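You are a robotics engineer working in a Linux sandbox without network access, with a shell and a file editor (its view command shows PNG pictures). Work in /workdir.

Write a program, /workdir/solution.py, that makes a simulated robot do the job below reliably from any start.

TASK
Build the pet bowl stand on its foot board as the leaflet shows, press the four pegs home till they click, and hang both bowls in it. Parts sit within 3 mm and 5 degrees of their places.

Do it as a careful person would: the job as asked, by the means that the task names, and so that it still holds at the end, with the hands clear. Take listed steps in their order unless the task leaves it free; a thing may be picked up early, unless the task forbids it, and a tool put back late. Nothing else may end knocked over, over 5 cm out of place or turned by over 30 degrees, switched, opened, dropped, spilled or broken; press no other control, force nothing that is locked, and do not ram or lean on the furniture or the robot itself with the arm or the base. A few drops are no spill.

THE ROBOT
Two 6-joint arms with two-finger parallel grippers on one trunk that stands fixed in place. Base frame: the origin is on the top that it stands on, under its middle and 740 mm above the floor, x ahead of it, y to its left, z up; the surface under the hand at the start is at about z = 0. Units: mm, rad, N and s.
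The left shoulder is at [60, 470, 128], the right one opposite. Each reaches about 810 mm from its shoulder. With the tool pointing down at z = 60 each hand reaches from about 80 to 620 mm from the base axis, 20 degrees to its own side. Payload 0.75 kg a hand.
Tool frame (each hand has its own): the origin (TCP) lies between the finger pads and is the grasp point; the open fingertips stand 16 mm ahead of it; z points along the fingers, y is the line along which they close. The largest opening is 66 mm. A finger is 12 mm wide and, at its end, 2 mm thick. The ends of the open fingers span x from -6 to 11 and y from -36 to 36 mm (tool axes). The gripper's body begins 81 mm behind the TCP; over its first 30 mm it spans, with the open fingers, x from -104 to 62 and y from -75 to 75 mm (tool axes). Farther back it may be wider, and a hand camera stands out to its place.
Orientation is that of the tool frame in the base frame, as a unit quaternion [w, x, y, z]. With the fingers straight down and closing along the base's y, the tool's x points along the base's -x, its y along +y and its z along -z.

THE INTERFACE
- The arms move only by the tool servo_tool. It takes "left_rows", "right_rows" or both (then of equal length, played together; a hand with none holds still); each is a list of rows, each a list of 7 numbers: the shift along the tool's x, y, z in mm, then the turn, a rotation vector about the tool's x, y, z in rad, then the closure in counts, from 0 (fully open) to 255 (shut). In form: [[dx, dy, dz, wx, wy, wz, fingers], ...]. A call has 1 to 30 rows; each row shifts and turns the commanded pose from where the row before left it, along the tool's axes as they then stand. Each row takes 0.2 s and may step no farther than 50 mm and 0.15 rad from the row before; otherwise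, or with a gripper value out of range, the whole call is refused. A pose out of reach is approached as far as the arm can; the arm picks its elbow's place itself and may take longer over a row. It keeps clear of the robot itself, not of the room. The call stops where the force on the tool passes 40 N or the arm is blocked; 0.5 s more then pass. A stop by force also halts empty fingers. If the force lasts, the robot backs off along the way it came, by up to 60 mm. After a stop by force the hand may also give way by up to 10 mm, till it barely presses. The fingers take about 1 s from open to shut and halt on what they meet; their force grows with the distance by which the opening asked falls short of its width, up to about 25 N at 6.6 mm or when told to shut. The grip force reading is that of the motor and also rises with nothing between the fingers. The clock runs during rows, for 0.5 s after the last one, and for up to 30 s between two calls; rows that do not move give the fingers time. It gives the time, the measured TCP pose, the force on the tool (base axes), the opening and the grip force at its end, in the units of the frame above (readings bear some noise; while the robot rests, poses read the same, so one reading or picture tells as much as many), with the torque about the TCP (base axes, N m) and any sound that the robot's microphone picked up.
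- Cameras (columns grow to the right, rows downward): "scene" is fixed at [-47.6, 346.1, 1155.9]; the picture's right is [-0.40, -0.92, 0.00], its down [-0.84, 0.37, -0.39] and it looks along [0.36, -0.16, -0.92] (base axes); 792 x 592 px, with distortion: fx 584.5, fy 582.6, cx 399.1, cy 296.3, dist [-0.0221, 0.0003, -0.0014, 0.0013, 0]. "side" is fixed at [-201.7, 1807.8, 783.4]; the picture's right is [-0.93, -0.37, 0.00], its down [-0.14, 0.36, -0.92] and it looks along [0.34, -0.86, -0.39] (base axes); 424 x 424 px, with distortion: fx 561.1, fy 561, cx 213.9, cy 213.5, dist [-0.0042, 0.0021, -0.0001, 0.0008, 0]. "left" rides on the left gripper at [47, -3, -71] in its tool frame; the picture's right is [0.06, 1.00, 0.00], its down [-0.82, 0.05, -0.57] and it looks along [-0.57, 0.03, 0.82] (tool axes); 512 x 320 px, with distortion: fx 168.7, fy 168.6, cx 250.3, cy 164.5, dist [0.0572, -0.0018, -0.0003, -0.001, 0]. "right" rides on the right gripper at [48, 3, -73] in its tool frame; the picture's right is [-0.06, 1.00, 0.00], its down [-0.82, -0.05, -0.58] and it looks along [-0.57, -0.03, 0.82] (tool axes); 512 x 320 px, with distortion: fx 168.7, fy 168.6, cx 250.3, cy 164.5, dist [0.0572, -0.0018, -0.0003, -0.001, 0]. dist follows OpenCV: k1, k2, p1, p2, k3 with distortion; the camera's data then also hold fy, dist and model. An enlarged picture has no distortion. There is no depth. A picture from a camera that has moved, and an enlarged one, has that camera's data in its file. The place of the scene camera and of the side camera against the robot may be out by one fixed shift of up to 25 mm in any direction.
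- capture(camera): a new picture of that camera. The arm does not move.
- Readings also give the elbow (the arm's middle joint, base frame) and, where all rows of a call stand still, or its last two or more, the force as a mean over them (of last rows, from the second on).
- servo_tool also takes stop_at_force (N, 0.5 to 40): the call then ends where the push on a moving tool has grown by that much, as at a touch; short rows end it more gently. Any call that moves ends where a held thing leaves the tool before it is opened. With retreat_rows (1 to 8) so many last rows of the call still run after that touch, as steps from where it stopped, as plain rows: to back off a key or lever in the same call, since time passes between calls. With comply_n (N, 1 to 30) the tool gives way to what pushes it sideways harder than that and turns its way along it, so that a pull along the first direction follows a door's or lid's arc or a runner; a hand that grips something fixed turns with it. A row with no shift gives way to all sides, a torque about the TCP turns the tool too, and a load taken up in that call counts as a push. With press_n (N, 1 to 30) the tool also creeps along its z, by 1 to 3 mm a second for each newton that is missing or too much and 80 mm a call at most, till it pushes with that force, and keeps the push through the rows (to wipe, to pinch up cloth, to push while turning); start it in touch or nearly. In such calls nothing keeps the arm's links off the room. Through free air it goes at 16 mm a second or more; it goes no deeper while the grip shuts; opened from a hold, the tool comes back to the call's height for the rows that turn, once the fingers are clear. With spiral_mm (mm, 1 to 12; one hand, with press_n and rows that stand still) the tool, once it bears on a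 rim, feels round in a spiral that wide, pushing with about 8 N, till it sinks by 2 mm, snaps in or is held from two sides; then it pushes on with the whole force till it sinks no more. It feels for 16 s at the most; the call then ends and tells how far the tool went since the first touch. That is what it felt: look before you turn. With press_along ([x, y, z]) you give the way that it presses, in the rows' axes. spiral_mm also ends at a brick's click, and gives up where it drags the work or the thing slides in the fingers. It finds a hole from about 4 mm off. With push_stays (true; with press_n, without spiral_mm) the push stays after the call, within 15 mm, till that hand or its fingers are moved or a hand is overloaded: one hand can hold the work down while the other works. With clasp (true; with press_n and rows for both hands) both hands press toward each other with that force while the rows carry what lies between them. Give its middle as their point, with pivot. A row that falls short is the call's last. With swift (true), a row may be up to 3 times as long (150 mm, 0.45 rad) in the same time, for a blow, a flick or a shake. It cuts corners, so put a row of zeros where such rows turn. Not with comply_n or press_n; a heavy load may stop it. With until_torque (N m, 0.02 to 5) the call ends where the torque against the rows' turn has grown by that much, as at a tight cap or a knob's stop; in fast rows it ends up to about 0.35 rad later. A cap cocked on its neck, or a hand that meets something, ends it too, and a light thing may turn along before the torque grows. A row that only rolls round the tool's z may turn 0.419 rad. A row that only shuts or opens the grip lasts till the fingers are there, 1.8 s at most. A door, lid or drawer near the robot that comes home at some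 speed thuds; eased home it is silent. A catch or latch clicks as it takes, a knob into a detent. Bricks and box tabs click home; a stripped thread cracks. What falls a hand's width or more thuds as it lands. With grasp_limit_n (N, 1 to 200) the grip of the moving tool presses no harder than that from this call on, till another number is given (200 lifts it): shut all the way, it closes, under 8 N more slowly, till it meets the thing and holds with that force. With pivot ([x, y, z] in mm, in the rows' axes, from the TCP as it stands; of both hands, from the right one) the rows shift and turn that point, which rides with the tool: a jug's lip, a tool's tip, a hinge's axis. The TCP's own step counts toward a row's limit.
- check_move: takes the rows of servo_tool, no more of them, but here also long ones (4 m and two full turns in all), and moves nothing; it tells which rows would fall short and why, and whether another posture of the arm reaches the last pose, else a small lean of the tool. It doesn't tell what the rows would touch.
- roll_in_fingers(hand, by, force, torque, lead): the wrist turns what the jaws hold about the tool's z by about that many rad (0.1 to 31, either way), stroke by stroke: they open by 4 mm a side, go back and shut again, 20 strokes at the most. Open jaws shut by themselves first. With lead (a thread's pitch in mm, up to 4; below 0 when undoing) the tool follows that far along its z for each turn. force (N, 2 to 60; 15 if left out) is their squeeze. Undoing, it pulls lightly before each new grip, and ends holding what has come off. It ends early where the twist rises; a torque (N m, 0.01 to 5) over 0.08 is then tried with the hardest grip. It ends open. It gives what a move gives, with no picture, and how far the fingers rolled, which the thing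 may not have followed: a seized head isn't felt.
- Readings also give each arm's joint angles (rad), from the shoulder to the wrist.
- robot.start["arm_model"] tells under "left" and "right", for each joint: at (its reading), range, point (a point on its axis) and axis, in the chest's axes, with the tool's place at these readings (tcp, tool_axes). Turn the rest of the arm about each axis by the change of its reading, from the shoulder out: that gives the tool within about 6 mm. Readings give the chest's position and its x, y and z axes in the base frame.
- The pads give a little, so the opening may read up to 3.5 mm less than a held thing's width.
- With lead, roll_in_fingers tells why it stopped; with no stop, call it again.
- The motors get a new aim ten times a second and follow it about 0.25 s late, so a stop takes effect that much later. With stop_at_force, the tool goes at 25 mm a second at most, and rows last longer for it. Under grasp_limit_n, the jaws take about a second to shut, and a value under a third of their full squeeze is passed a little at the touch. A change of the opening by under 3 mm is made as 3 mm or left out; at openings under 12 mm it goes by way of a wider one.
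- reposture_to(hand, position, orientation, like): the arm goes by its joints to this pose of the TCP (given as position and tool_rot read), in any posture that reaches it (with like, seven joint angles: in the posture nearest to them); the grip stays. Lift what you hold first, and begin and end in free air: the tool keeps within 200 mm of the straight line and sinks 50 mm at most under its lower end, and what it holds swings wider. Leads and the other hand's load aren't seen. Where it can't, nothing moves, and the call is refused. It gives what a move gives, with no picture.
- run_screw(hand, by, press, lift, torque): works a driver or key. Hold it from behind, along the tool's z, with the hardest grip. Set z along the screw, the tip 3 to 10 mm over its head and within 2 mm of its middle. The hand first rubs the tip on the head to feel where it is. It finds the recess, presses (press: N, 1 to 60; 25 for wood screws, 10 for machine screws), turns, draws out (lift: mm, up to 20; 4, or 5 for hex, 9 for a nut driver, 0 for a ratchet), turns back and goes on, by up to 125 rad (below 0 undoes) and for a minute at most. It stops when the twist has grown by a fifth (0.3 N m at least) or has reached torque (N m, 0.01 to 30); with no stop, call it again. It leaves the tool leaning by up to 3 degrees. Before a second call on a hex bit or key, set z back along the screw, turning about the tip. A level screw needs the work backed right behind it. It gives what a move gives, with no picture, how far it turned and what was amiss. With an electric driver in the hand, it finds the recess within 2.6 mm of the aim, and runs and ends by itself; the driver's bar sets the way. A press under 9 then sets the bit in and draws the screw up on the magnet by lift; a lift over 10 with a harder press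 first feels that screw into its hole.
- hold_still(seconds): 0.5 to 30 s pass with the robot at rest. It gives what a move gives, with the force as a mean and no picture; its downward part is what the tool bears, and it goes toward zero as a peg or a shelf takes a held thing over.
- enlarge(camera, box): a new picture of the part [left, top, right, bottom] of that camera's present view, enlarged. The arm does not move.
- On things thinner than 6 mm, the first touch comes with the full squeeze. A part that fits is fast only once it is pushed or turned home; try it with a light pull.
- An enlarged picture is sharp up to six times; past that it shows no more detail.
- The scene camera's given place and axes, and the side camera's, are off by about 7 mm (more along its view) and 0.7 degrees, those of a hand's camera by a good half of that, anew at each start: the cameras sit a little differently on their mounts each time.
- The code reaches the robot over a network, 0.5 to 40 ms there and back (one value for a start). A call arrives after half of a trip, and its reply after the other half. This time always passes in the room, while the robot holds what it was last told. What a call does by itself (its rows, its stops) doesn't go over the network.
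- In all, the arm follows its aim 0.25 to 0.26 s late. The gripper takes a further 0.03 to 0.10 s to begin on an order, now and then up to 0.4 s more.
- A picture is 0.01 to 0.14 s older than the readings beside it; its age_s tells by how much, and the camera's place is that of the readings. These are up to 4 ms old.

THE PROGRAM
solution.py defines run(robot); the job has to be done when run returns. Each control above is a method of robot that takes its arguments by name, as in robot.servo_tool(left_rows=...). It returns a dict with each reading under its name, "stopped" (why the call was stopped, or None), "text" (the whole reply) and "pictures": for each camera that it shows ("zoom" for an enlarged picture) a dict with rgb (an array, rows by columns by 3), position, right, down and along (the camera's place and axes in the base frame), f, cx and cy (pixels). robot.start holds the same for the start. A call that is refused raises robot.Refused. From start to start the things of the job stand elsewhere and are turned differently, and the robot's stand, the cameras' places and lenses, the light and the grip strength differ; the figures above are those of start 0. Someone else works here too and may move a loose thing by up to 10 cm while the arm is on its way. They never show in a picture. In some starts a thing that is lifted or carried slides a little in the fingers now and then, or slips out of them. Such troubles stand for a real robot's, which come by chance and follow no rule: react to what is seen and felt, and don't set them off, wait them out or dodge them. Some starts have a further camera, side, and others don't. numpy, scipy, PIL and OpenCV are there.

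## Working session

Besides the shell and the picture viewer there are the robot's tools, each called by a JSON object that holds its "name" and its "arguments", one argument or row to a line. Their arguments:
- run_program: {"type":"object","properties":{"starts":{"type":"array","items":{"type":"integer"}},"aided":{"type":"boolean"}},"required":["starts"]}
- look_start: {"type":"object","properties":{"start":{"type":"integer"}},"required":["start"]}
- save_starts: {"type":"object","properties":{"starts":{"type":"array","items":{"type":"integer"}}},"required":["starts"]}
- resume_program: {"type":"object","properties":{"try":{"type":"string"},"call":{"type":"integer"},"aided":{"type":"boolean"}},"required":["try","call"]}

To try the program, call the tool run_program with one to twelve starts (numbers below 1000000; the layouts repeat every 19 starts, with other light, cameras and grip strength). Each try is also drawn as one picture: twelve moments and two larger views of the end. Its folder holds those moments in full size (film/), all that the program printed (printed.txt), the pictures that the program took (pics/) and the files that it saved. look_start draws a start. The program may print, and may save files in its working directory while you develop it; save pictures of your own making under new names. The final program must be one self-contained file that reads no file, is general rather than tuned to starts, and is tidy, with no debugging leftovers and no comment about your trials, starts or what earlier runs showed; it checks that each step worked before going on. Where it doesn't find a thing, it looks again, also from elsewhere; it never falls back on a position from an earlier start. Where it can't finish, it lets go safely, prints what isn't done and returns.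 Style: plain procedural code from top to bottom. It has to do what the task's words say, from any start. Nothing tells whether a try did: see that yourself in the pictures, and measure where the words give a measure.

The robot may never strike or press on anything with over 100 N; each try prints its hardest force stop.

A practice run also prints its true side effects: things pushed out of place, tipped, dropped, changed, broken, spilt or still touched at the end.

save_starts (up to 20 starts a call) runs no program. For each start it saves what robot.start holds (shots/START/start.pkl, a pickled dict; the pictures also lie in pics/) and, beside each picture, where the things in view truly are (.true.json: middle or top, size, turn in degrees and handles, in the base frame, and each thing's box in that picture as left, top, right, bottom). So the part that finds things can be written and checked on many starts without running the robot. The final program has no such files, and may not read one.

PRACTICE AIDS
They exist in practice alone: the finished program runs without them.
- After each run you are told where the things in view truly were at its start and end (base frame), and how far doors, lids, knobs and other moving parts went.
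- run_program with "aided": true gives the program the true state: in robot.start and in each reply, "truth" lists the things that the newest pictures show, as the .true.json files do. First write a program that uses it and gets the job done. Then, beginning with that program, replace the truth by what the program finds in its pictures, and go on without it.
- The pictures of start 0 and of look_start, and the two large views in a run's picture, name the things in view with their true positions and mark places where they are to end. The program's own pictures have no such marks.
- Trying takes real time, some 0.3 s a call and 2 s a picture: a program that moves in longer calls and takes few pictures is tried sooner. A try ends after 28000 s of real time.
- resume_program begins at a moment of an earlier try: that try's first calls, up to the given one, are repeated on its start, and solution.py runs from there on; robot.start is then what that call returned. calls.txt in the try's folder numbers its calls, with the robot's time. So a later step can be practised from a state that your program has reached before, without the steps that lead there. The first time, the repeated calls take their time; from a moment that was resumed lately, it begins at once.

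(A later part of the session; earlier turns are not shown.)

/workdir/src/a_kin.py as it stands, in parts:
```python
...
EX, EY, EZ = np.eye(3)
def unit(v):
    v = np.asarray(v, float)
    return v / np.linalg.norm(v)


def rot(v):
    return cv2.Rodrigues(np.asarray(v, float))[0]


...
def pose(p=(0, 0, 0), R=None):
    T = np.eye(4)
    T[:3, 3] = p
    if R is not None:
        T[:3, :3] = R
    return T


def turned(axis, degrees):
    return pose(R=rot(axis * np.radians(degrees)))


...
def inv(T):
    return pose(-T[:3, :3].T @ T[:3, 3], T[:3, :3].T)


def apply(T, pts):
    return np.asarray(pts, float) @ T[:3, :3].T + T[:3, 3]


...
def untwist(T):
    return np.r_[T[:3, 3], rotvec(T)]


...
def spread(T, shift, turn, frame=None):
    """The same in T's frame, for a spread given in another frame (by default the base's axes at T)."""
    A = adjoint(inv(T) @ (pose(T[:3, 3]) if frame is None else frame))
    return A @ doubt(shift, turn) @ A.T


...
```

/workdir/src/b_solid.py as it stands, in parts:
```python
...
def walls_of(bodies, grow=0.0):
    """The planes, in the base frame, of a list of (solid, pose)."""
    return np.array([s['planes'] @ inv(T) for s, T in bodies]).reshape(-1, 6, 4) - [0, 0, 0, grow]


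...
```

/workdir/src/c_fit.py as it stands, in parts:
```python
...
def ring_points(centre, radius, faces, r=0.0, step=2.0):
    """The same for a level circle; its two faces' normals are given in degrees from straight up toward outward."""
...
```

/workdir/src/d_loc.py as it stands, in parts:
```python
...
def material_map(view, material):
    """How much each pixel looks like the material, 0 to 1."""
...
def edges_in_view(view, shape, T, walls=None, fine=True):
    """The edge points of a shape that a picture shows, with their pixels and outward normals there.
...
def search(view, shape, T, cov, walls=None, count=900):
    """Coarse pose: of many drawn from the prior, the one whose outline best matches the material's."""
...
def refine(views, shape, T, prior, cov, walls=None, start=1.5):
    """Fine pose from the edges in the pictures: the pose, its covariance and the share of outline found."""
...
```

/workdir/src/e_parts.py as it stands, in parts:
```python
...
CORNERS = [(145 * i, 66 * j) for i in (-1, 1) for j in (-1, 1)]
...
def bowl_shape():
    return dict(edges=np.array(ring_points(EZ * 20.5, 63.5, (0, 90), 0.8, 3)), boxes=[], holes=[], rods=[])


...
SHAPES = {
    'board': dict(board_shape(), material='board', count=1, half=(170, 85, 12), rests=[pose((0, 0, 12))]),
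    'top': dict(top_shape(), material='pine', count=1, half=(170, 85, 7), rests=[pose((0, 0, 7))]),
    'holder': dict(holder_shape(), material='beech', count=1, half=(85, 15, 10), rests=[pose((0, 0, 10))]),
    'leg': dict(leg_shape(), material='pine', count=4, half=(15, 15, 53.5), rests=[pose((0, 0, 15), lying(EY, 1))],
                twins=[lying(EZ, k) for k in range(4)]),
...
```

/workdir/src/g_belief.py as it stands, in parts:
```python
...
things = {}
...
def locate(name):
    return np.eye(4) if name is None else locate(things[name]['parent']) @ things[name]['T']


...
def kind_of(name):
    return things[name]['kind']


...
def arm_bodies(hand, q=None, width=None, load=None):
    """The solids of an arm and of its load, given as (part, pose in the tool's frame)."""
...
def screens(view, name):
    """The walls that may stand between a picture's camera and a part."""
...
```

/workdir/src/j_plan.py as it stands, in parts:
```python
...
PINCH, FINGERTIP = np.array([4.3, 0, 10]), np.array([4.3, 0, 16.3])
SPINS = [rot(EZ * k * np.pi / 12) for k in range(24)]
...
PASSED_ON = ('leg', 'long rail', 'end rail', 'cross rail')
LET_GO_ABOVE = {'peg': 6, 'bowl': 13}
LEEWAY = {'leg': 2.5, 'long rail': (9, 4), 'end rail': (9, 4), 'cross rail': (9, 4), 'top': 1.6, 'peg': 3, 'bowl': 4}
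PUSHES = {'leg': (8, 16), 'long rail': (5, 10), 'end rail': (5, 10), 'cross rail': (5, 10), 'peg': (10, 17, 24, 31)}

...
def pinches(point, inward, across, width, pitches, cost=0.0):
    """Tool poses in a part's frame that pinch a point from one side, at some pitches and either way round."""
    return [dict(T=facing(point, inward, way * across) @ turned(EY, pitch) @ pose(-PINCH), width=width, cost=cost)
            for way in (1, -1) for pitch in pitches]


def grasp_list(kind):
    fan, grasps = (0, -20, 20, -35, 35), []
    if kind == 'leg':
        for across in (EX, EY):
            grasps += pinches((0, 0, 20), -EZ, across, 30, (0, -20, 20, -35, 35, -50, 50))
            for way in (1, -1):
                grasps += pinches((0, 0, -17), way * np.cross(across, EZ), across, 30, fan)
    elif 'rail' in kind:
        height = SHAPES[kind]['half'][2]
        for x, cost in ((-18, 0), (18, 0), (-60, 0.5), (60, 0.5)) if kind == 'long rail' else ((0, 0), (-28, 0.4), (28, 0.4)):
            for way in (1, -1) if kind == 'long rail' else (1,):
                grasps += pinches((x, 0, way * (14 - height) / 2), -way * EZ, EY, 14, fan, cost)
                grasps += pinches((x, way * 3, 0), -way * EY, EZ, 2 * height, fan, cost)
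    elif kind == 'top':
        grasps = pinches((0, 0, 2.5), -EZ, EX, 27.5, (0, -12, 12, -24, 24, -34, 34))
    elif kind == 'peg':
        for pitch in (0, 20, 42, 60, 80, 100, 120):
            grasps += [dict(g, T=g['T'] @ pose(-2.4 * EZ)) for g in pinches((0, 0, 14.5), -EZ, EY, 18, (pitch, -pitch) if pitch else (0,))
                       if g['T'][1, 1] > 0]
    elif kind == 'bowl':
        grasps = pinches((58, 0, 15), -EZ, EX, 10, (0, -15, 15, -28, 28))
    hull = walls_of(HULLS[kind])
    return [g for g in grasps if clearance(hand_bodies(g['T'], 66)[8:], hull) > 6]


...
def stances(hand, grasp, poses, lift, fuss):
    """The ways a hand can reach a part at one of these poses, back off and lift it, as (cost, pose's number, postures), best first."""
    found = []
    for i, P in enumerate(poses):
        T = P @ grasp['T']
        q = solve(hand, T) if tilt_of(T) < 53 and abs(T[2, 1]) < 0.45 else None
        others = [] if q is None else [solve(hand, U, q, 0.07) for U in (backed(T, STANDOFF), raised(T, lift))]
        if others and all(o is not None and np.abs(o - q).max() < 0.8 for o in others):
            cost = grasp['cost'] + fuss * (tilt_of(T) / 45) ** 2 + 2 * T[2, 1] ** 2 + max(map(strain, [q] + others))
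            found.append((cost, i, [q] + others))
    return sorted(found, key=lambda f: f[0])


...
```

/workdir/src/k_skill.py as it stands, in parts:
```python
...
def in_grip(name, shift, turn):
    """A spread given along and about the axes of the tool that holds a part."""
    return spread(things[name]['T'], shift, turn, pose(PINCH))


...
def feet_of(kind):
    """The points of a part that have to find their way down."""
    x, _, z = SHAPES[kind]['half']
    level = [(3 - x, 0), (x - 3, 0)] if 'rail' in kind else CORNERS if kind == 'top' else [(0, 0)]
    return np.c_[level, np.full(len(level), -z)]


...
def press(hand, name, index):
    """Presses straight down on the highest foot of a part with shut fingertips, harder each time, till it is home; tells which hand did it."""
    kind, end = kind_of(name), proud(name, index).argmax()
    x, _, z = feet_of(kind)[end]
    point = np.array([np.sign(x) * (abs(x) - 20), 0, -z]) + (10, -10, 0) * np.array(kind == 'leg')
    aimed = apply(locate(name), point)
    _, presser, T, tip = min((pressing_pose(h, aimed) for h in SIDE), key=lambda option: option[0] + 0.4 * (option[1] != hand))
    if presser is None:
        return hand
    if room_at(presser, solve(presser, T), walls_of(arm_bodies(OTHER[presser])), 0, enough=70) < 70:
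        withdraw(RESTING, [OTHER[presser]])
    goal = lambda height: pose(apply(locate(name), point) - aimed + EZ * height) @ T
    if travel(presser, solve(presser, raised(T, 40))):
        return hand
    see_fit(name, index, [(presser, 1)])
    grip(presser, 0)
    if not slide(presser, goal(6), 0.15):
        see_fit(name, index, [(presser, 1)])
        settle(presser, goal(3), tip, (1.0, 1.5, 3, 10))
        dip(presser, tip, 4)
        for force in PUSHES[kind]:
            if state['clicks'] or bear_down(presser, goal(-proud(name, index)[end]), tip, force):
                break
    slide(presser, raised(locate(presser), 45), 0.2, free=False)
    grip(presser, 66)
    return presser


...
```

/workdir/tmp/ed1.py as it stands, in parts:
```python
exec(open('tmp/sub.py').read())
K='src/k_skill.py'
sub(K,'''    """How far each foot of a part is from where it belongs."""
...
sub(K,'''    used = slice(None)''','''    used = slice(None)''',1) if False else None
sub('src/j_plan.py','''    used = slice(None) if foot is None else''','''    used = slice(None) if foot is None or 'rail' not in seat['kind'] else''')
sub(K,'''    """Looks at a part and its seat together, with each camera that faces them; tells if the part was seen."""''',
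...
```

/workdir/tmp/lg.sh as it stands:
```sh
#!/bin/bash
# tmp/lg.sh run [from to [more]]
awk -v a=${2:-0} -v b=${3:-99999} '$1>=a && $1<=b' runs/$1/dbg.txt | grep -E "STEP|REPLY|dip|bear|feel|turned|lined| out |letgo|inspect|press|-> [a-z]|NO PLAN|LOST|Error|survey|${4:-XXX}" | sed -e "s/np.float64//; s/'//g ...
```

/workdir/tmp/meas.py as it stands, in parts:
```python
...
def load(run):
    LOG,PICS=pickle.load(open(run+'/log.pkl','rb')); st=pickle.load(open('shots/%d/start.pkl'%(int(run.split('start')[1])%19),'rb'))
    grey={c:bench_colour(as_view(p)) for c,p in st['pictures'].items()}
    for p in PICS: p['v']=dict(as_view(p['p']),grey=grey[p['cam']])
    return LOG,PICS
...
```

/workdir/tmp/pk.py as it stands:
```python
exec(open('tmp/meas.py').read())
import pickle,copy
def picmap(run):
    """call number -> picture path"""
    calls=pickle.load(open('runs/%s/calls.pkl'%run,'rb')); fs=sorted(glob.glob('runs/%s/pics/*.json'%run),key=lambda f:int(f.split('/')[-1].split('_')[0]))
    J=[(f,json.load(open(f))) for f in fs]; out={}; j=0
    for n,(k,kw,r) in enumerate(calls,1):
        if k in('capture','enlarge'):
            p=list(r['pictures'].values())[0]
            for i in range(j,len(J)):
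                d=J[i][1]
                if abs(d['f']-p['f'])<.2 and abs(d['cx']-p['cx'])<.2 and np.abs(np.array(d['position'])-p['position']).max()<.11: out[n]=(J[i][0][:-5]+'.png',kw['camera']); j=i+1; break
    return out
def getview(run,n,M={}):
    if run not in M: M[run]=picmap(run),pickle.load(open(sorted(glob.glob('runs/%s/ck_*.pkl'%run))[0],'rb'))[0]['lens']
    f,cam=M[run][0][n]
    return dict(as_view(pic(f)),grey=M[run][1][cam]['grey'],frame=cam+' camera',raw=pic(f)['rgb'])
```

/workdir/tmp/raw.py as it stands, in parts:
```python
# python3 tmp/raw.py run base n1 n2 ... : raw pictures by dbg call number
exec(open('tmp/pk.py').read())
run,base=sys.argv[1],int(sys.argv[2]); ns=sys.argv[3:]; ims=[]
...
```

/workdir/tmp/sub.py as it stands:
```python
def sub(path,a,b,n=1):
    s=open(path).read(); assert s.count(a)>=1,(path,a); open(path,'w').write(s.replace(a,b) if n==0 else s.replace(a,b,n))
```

View /workdir/tmp/o.png

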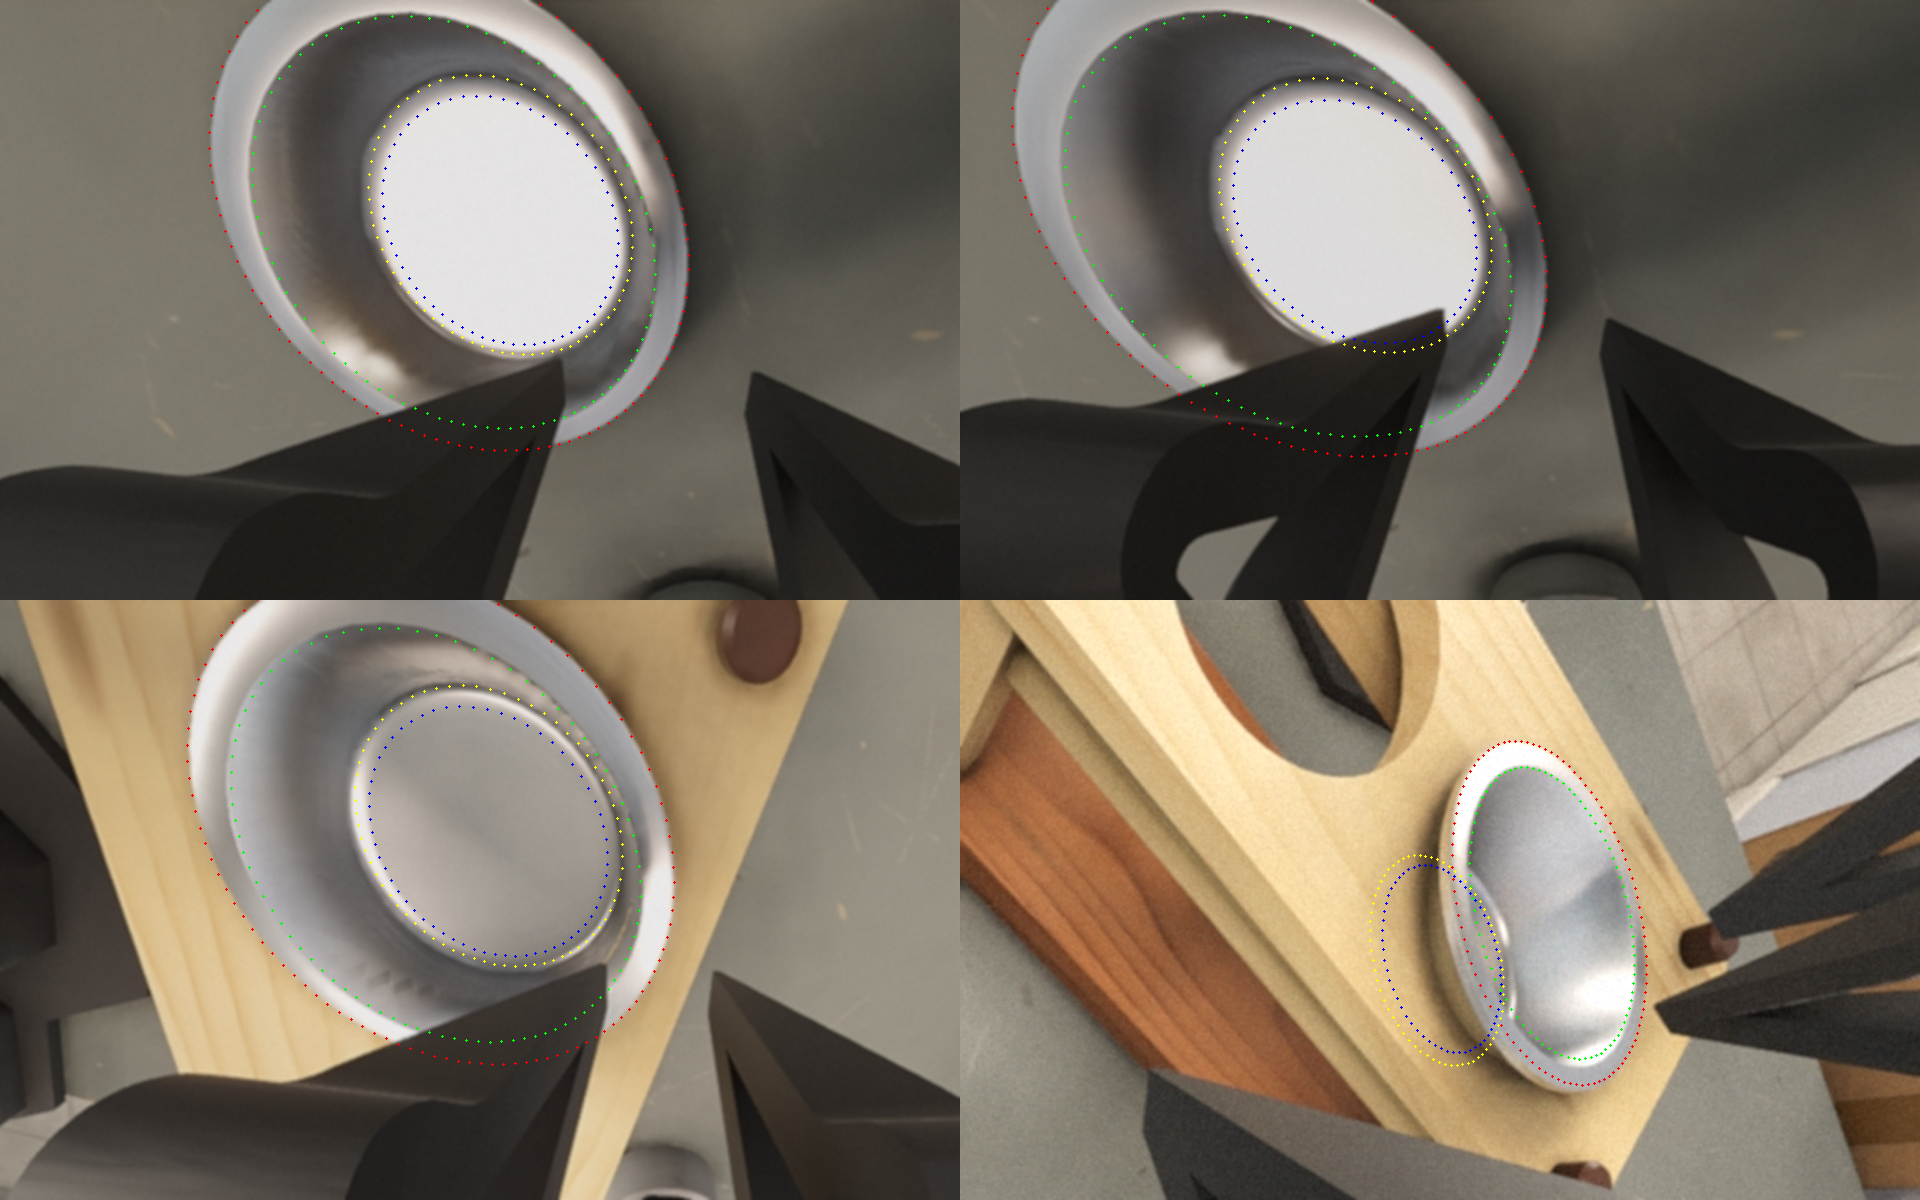

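```bash
cd /workdir && cat >> tmp/pk.py <<'E'
def ck(run,n):
    s,t,a,_=pickle.load(open('runs/%s/ck_%d.pkl'%(run,n),'rb'))
    for d,e in ((state,s),(things,t),(arms,a)): d.clear(); d.update(e)
def tw(T):
    x=untwist(T); return np.r_[x[:3],np.degrees(x[3:])]
np.set_printoptions(suppress=True,precision=2,linewidth=180)
E
cat > tmp/t.py <<'E'
exec(open('tmp/pk.py').read())
run='027_start9'
def bowl():
    return dict(SHAPES['bowl'],edges=np.array(ring_points(EZ * 20.5, 63.5, (0, 90), 0.8, 3)+ring_points(EZ * 20.5, 54.3, (0, -90), 0.3, 3)))
S=bowl(); ims=[]
for n in (1110,1181):
    ck(run,n); v=dict(getview(run,n-613),T=locate('left camera'))
    T=locate('bowl 1'); W=screens(v,'bowl 1')
    print('in tool',things['bowl 1']['T'],len(edges_in_view(v,S,T)[0]),len(edges_in_view(v,S,T,W)[0]),edges_in_view(v,S,T,W)[2].sum())
    cov=spread(T,(3,1,3),(15,10,3),locate('left')@pose(PINCH))
    U,sc=search(v,S,T,cov,W); U,post,sh=refine([v],S,U,T,cov,W); print(sc,sh)
    P=locate('left')@pose(PINCH)
    print('move about pinch',tw(inv(P)@U@inv(T)@P)); print(inv(locate('left'))@U)
    im=cv2.resize(v['raw'],None,fx=1.875,fy=1.875,interpolation=cv2.INTER_CUBIC)
    for X,c in ((T,(255,0,0)),(U,(0,255,0))):
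        for u in edges_in_view(v,S,X,None,False)[3]:
            x,y=np.round((u+.5)*1.875-.5).astype(int); cv2.circle(im,(x,y),1,c,-1)
    ims.append(np.hstack([im,cv2.resize(np.dstack([material_map(v,'steel')*255]*3).astype(np.uint8),im.shape[1::-1])]))
cv2.imwrite('tmp/o.png',np.vstack(ims)[...,::-1])
E
python3 tmp/t.py
```

```text
in tool [[ -0.87   0.5    0.     5.13]
 [  0.5    0.87   0.   -58.02]
 [ -0.     0.    -1.    25.64]
 [  0.     0.     0.     1.  ]] 143 40 32
0.35607111358399907 0.0
move about pinch [ 2.28  0.32  0.16 -0.    0.    0.  ]
[[ -0.87   0.5    0.     7.41]
 [  0.5    0.87   0.   -57.7 ]
 [ -0.     0.    -1.    25.8 ]
 [  0.     0.     0.     1.  ]]
in tool [[  0.97   0.26  -0.     5.36]
 [  0.26  -0.97  -0.   -57.99]
 [ -0.     0.    -1.    24.06]
 [  0.     0.     0.     1.  ]] 142 39 31
0.5162870485366308 0.48936170212765956
move about pinch [  0.38   0.96   0.65   0.11 -12.46   0.53]
[[  0.94   0.26   0.21   3.22]
 [  0.27  -0.96   0.   -57.05]
 [  0.21   0.06  -0.98  24.55]
 [  0.     0.     0.     1.  ]]
```

View /workdir/tmp/o.png

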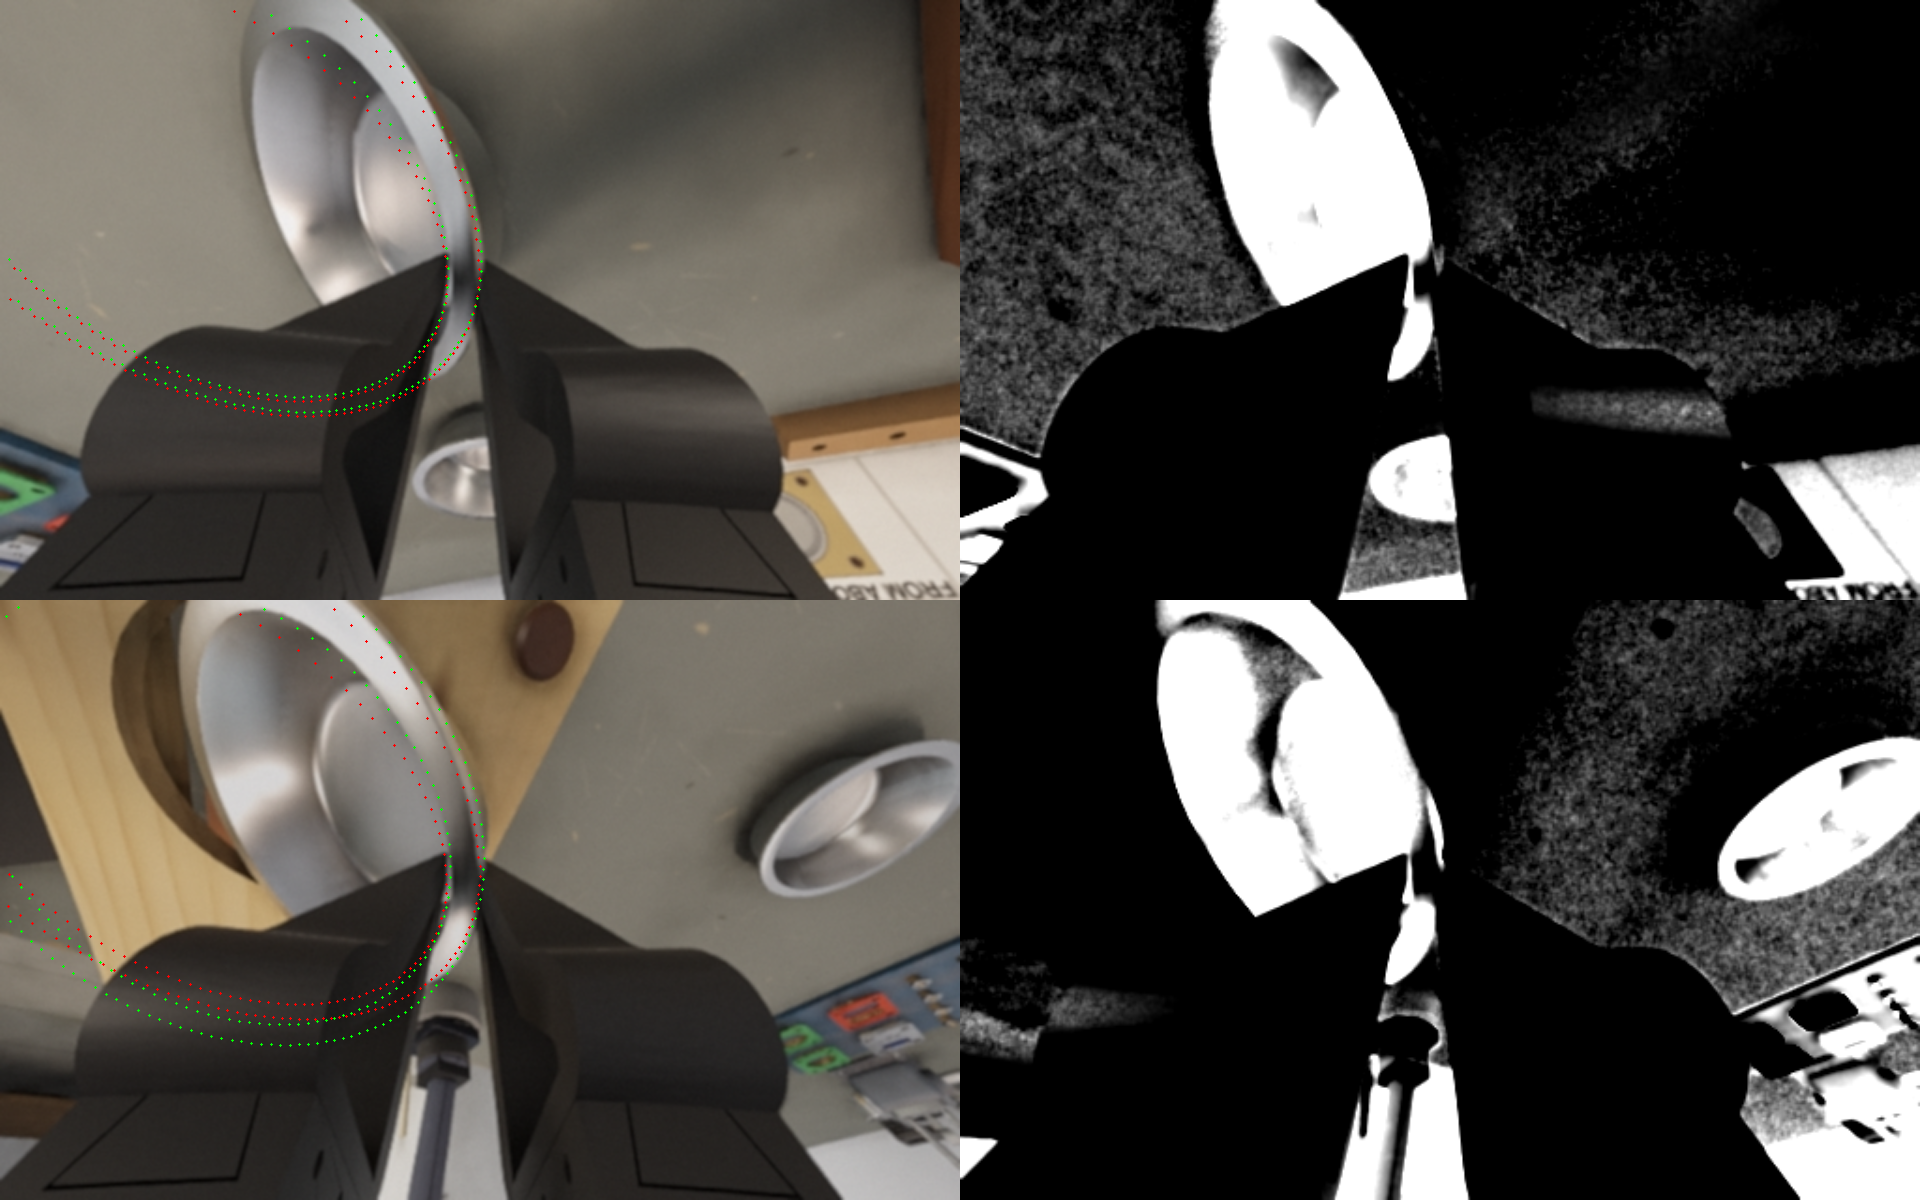

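```bash
cd /workdir && cat > tmp/t.py <<'E'
exec(open('tmp/pk.py').read())
run='027_start9'
def bowl():
    return dict(SHAPES['bowl'],edges=np.array(ring_points(EZ * 20.5, 63.5, (0, 90), 0.8, 3)+ring_points(EZ * 20.5, 54.3, (0, -90), 0.3, 3)))
S=bowl(); ims=[]
O=pickle.load(open('runs/%s/obs.pkl'%run,'rb'))
for n,m in ((1110,1110),(1181,1181),(1110,1127)):
    ck(run,n); v=dict(getview(run,m-613),T=locate('left camera'))
    T0=locate('bowl 1'); W=screens(v,'bowl 1'); P=locate('left')@pose((4.3,0,5)); res=[]
    W=walls_of(arm_bodies('left')[:-1],0.7)
    for a in range(0,-60,-5):
        T=P@turned(EX,a)@inv(P)@T0
        cov=spread(T,(2,1,2),(4,4,2),P)
        U,sc=search(v,S,T,cov,W); U,post,sh=refine([v],S,U,T,cov,W); res.append((sc+sh,a,sc,sh,U))
    _,a,sc,sh,U=max(res,key=lambda r:r[0]); print([(r[1],round(r[2],2),round(r[3],2)) for r in res])
    print('move about pinch',tw(inv(P)@U@inv(T0)@P)); X=inv(locate('left'))@U; d=unit(np.cross(X[:3,2],EX)); d*=np.sign(d[1]); print('rim outer in tool',apply(X,EZ*20.5)+63.5*d,'inner',apply(X,EZ*20.5)+54.3*d)
    im=cv2.resize(v['raw'],None,fx=1.875,fy=1.875,interpolation=cv2.INTER_CUBIC)
    for X,c in ((U,(0,255,0)),):
        for u in edges_in_view(v,S,X,W,False)[3]:
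            x,y=np.round((u+.5)*1.875-.5).astype(int); cv2.circle(im,(x,y),1,c,-1)
    ims.append(im)
ims.append(im*0)
cv2.imwrite('tmp/o.png',np.vstack([np.hstack(ims[:2]),np.hstack(ims[2:])])[...,::-1])
E
python3 tmp/t.py
```

```text
[(0, np.float64(0.31), np.float64(0.32)), (-5, np.float64(0.28), np.float64(0.31)), (-10, np.float64(0.35), np.float64(0.23)), (-15, np.float64(0.35), np.float64(0.33)), (-20, np.float64(0.67), np.float64(0.66)), (-25, np.float64(0.67), np.float64(0.69)), (-30, np.float64(0.68), np.float64(0.69)), (-35, np.float64(0.68), np.float64(0.68)), (-40, np.float64(0.69), np.float64(0.68)), (-45, np.float64(0.68), np.float64(0.68)), (-50, np.float64(0.68), np.float64(0.68)), (-55, np.float64(0.67), np.float64(0.69))]
move about pinch [ -1.05  -0.23   0.39 -40.48  -0.33  -1.47]
rim outer in tool [2.65 4.04 1.94] inner [ 2.65 -2.96  7.92]
[(0, np.float64(0.52), np.float64(0.39)), (-5, np.float64(0.4), np.float64(0.36)), (-10, np.float64(0.36), np.float64(0.27)), (-15, np.float64(0.41), np.float64(0.31)), (-20, np.float64(0.62), np.float64(0.69)), (-25, np.float64(0.66), np.float64(0.7)), (-30, np.float64(0.66), np.float64(0.7)), (-35, np.float64(0.65), np.float64(0.7)), (-40, np.float64(0.66), np.float64(0.7)), (-45, np.float64(0.67), np.float64(0.7)), (-50, np.float64(0.37), np.float64(0.31)), (-55, np.float64(0.34), np.float64(0.32))]
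move about pinch [ -0.08  -0.77   1.05 -32.44  -1.76  -0.16]
rim outer in tool [4.65 3.08 1.88] inner [ 4.65 -4.68  6.82]
[(0, np.float64(0.43), np.float64(0.56)), (-5, np.float64(0.61), np.float64(0.44)), (-10, np.float64(0.62), np.float64(0.44)), (-15, np.float64(0.62), np.float64(0.48)), (-20, np.float64(0.61), np.float64(0.44)), (-25, np.float64(0.54), np.float64(0.52)), (-30, np.float64(0.28), np.float64(0.39)), (-35, np.float64(0.28), np.float64(0.37)), (-40, np.float64(0.26), np.float64(0.23)), (-45, np.float64(0.31), np.float64(0.24)), (-50, np.float64(0.09), np.float64(0.03)), (-55, np.float64(0.06), np.float64(0.03))]
move about pinch [ -0.5   -0.52  -4.78 -11.89  -2.37  -0.49]
rim outer in tool [ 3.92  4.87 -0.76] inner [ 3.92 -4.13  1.14]
```

View /workdir/tmp/o.png

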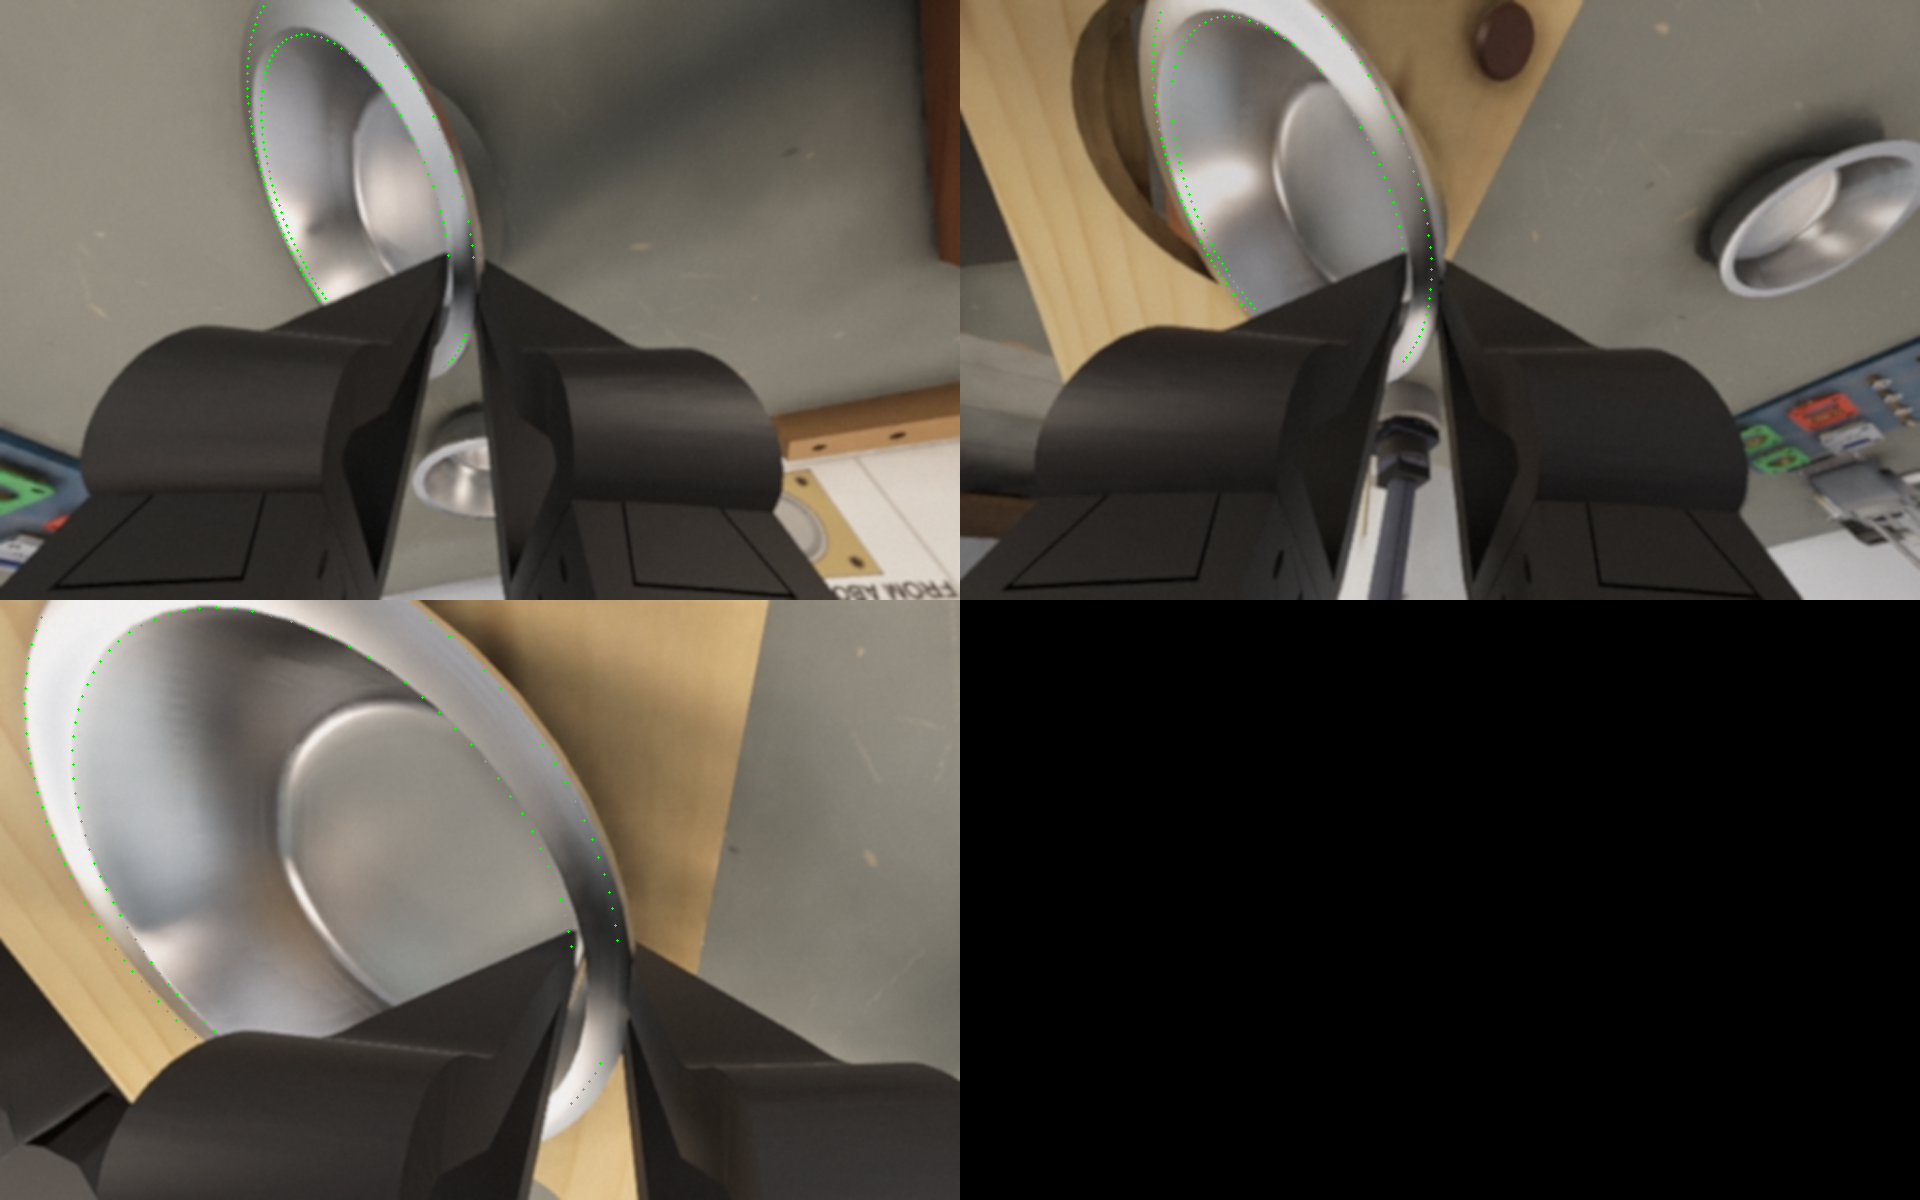

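```bash
cd /workdir && cat > tmp/e.py <<'E'
from sub import sub
sub('src/e_parts.py','''    return dict(edges=np.array(ring_points(EZ * 20.5, 63.5, (0, 90), 0.8, 3)), boxes=[], holes=[], rods=[])
''','''    rim = ring_points(EZ * 20.3, 63.5, (0, 165), step=3) + ring_points(EZ * 20.5, 54.3, (0, -78), step=3)
    return dict(edges=np.array(rim), boxes=[], holes=[], rods=[(48, -20, 18)])
''')
sub('src/j_plan.py','''        grasps = pinches((58, 0, 15), -EZ, EX, 10, (0, -15, 15, -28, 28))
''','''        lean = rot(EY * np.radians(35))
        grasps = pinches((55.8, 0, 15.5), -lean @ EZ, lean @ EX, 10, (0, -15, 15, -28, 28))
''')
sub('src/j_plan.py','''def grasp_list(kind):
''','''def grasp_list(kind):
    """The ways to hold a kind of part. A bowl hangs level only if the outer finger reaches in under its rim."""
''')
sub('src/j_plan.py',"abs(T[2, 1]) < 0.45 else None","abs(T[2, 1]) < 0.45 + 0.25 * (grasp['width'] < 12) else None")
sub('src/j_plan.py',"LET_GO_ABOVE = {'peg': 6, 'bowl': 13}","LET_GO_ABOVE = {'peg': 6, 'bowl': 18}")
sub('src/j_plan.py',"'peg': 3, 'bowl': 4}","'peg': 3, 'bowl': 8}")
sub('src/j_plan.py',"'peg': (10, 17, 24, 31)}","'peg': (10, 17, 24, 31), 'bowl': (4,)}")
sub('src/k_skill.py','''    """A spread given along and about the axes of the tool that holds a part."""
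''','''    """A spread given along and about the axes of the tool that holds a part. A bowl rolls in the fingers as easily as it swings."""
    turn = (max(turn[:2]), *turn[1:]) if kind_of(name) == 'bowl' else turn
''')
sub('src/k_skill.py','''    level = [(3 - x, 0), (x - 3, 0)] if 'rail' in kind else CORNERS if kind == 'top' else [(0, 0)]
''','''    level = {'top': CORNERS, 'bowl': [59 * R[:2, 0] for R in SPINS[::2]]}.get(kind, [(3 - x, 0), (x - 3, 0)] if 'rail' in kind else [(0, 0)])
''')
sub('src/k_skill.py','''    x, _, z = feet_of(kind)[end]
    point = np.array([np.sign(x) * (abs(x) - 20), 0, -z]) + (10, -10, 0) * np.array(kind == 'leg')
''','''    x, y, z = feet_of(kind)[end]
    point = np.array((10, -10, -z) if kind == 'leg' else (x - 20 * np.sign(x) * ('rail' in kind), y, -z))
''')
E
PYTHONPATH=tmp python3 tmp/e.py; tmp/lg.sh 024_start0 500 640 "obs.* top|slid|settle|grip" | sed -n '/STEP pick.*top/,$p' | cut -c1-210 | head -90
```

```text
584 616 STEP pick left top 55.5 [(left, 0)] 0.0 cpu 0
586 621 obs left top True 0.97 [ 0.5 1.1 -0. -0.2 -0.1 -0.2] prior [0.8 0.8 0.8 0.2 0.2 0.2]
587 623 slide left . 0.4 -> None 
588 623 obs left top True 0.95 [ 0.1 -0.1 0.1 -0.2 -0.1 -0. ] prior [0.4 0.4 0.4 0.1 0.1 0.1]
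589 625 slide left . 0.1 -> None 
590 625 obs left top True 0.97 [ 0. 0.3 0.2 -0.1 0.1 0. ] prior [0.3 0.3 0.3 0.1 0.1 0.1]
591 626 settle True 1 [ 0.2 -0.2 -1.9 -0.1 -0.1 0.1] -> [ 0.9 -1.1 -0.1 -0. -0.5 0.1]
592 627 grip left 0 -> 25.6 
593 629 slide left . 0.3 -> None 
594 629 obs left top False 0.98 [ 0.2 0.5 -1.9 0.5 -9.2 -0. ] prior [0.4 1.8 1.8 2.8 0.7 1.2]
594 629 obs left top True 0.98 [ 0.1 0.5 -1.9 0.5 -9.2 -0. ] prior [ 0.5 7.3 7.2 12.3 1.2 1.6]
594 629 STEP place left 10 54.9 [(left, 14)] 0.1 cpu 0
596 633 obs left top False 0.55 [-0.2 -1. -3.8 -0.4 0.5 1. ] prior [0.3 1.5 1.5 2. 0.1 0.4]
596 633 obs left top False 0.64 [-0.1 -1.1 -3.9 -0.5 5.6 0.8] prior [ 1.2 7.2 7.1 12. 1. 2.2]
598 640 obs left top False 0.51 [-0.2 -1. -3.5 -0.7 0.4 1.1] prior [0.3 1.5 1.5 2. 0.1 0.4]
599 640 obs scene top False 0.61 [ 2.9 1.1 6.3 -0.7 0.4 0.4] prior [0.8 1.7 1.6 2. 0.2 0.5]
600 640 obs right top False 0.33 [-0.5 -1.7 -2. -6.3 0.7 0.1] prior [0.9 1.7 1.8 2. 0.3 0.5]
601 642 slide left . 0.1 -> None 
602 642 obs right top True 0.99 [-0.9 -0.5 -1.5 0. 2.1 0.2] prior [0.8 1.7 1.8 2. 0.3 0.5]
603 642 obs left top True 0.77 [-0. 0.2 -0.4 -0.3 0.7 0.3] prior [0.2 0.7 0.8 0.3 0.1 0.2]
604 642 obs scene top True 0.97 [ 0.6 0.6 0.9 -0.3 0.7 -0. ] prior [0.3 0.4 0.5 0.2 0.1 0.1]
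609 648 settle True 5 [ 0.1 -1.6 -2. -0.1 -2.2 -0.1] -> [ 0.2 0.3 0.3 0.1 -0.2 0.2]
610 648 obs right top True 0.99 [ 0.1 -0. -0.2 0.2 0. 0.1] prior [0.4 0.4 0.4 0.2 0.1 0.1]
611 648 obs left top True 0.77 [-0. -0. -0.2 -0.2 0.2 0. ] prior [0.1 0.2 0.2 0.2 0.1 0.1]
611 648 settle True 0 [ 0.1 0.3 0.4 0.1 -0.2 0.1] -> [ 0.1 0.3 0.4 0.1 -0.2 0.1]
611 648 lined 0.0 tilt 8 [[-0.2 -0.1 3.9] [0.1 -0.1 2.3] [-0.2 -0.8 4.8] [0.1 -0.8 3.3]] [-0.7 -0.2 -0.1]
612 649 dip 2.0 [[-0.1 -0.6 1.6] [0.3 -0.6 0.7] [-0.1 -1.4 2.7] [0.3 -1.4 1.8]] [-0.4 -0.2 -0.1] F [-2.3, 4.0, -3.6]
613 650 slide left . 0.1 -> None 
613 650 slid [[-1.0 2.5 5.3] [-0.5 2.5 6.0] [-1.0 1.6 4.4] [-0.5 1.6 5.1]] [ 0.3 0.2 -0.2] F [-0.1, -1.3, -8.2]
614 650 obs right top True 0.99 [ 0.2 0. -0.1 0.2 0.1 0.1] prior [0.3 0.3 0.3 0.2 0.1 0.1]
615 650 obs left top True 0.77 [ 0. -0. -0.1 -0.2 0.2 0. ] prior [0.1 0.1 0.1 0.1 0.1 0.1]
616 650 obs scene top True 0.98 [-0.2 0.1 0.6 -0.3 0.2 -0. ] prior [0.2 0.3 0.4 0.1 0.1 0.1]
619 654 settle True 3 [ 1.1 -2. -1.4 -0.7 -0.8 0.2] -> [-0.1 -0.2 0.6 -0. -0. 0.2]
620 654 obs right top True 0.99 [-0.2 -0. -0. 0.2 0.1 0. ] prior [0.3 0.3 0.3 0.1 0.1 0.1]
621 654 obs left top True 0.74 [ 0.1 -0.1 -0.3 -0.2 0.1 0.1] prior [0.1 0.1 0.1 0.1 0.1 0.1]
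621 654 settle True 0 [ 0.1 -0.2 0.6 -0.1 -0.1 0.2] -> [ 0.1 -0.2 0.6 -0.1 -0.1 0.2]
621 654 lined 0.0 tilt 8 [[-0.2 0.5 3.1] [0.3 0.5 1.9] [-0.2 -0.4 5.0] [0.3 -0.4 3.8]] [-0.5 -0.4 -0.2]
622 656 dip 1.6 [[-0.0 0.2 3.2] [0.4 0.2 1.9] [-0.0 -0.7 5.3] [0.4 -0.7 4.0]] [-0.6 -0.4 -0.2] F [-3.1, 2.0, -1.4]
622 656 letgo [[-0.0 0.2 3.2] [0.4 0.2 1.9] [-0.0 -0.7 5.3] [0.4 -0.7 4.0]] [-0.6 -0.4 -0.2] F [-3.1, 2.0, -1.4]
624 658 grip left 54.9 -> 55.2 
625 660 slide left . 0.3 -> None 
626 660 obs right top True 0.99 [ 0.3 0.2 -3.7 0.6 0.4 0.2] prior [1.1 1.1 2.9 1.5 1. 0.4]
627 660 obs left top True 0.97 [-1.1 0.2 0.3 0.1 0.8 -0.1] prior [0.9 1. 0.9 0.3 0.3 0.3]
628 660 obs scene top True 0.98 [-0.6 -0.1 0.6 -0.5 -0. -0.2] prior [0.3 0.3 0.4 0.2 0.1 0.1]
628 660 inspect True [[-0.6 -0.0 0.7] [0.1 -0.0 0.4] [-0.6 -1.6 0.7] [0.1 -1.6 0.4]] [-0.1 0. -0.3] sd [0.2 0.2 0.3 0.2 0.1 0.1]
628 660 STEP pick left peg 4 46 [(left, 3)] 1.6 cpu 1
632 672 slide left . 0.4 -> None 
634 673 slide left . 0.1 -> None 
635 673 settle True 0 [ 0.1 -0.6 -0.3 -0.1 -0.3 -0.4] -> [ 0.1 -0.6 -0.3 -0.1 -0.3 -0.4]
636 674 grip left 0 -> 16.8 
637 676 slide left . 0.3 -> None 
638 676 STEP place left 13 44.8 [(left, 13)] 1.3 cpu 0
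640 680 obs left top True 0.99 [ 1.1 -0.1 0.4 0.1 0.2 -0.1] prior [1.2 1.2 1. 0.3 0.2 0.4]
```

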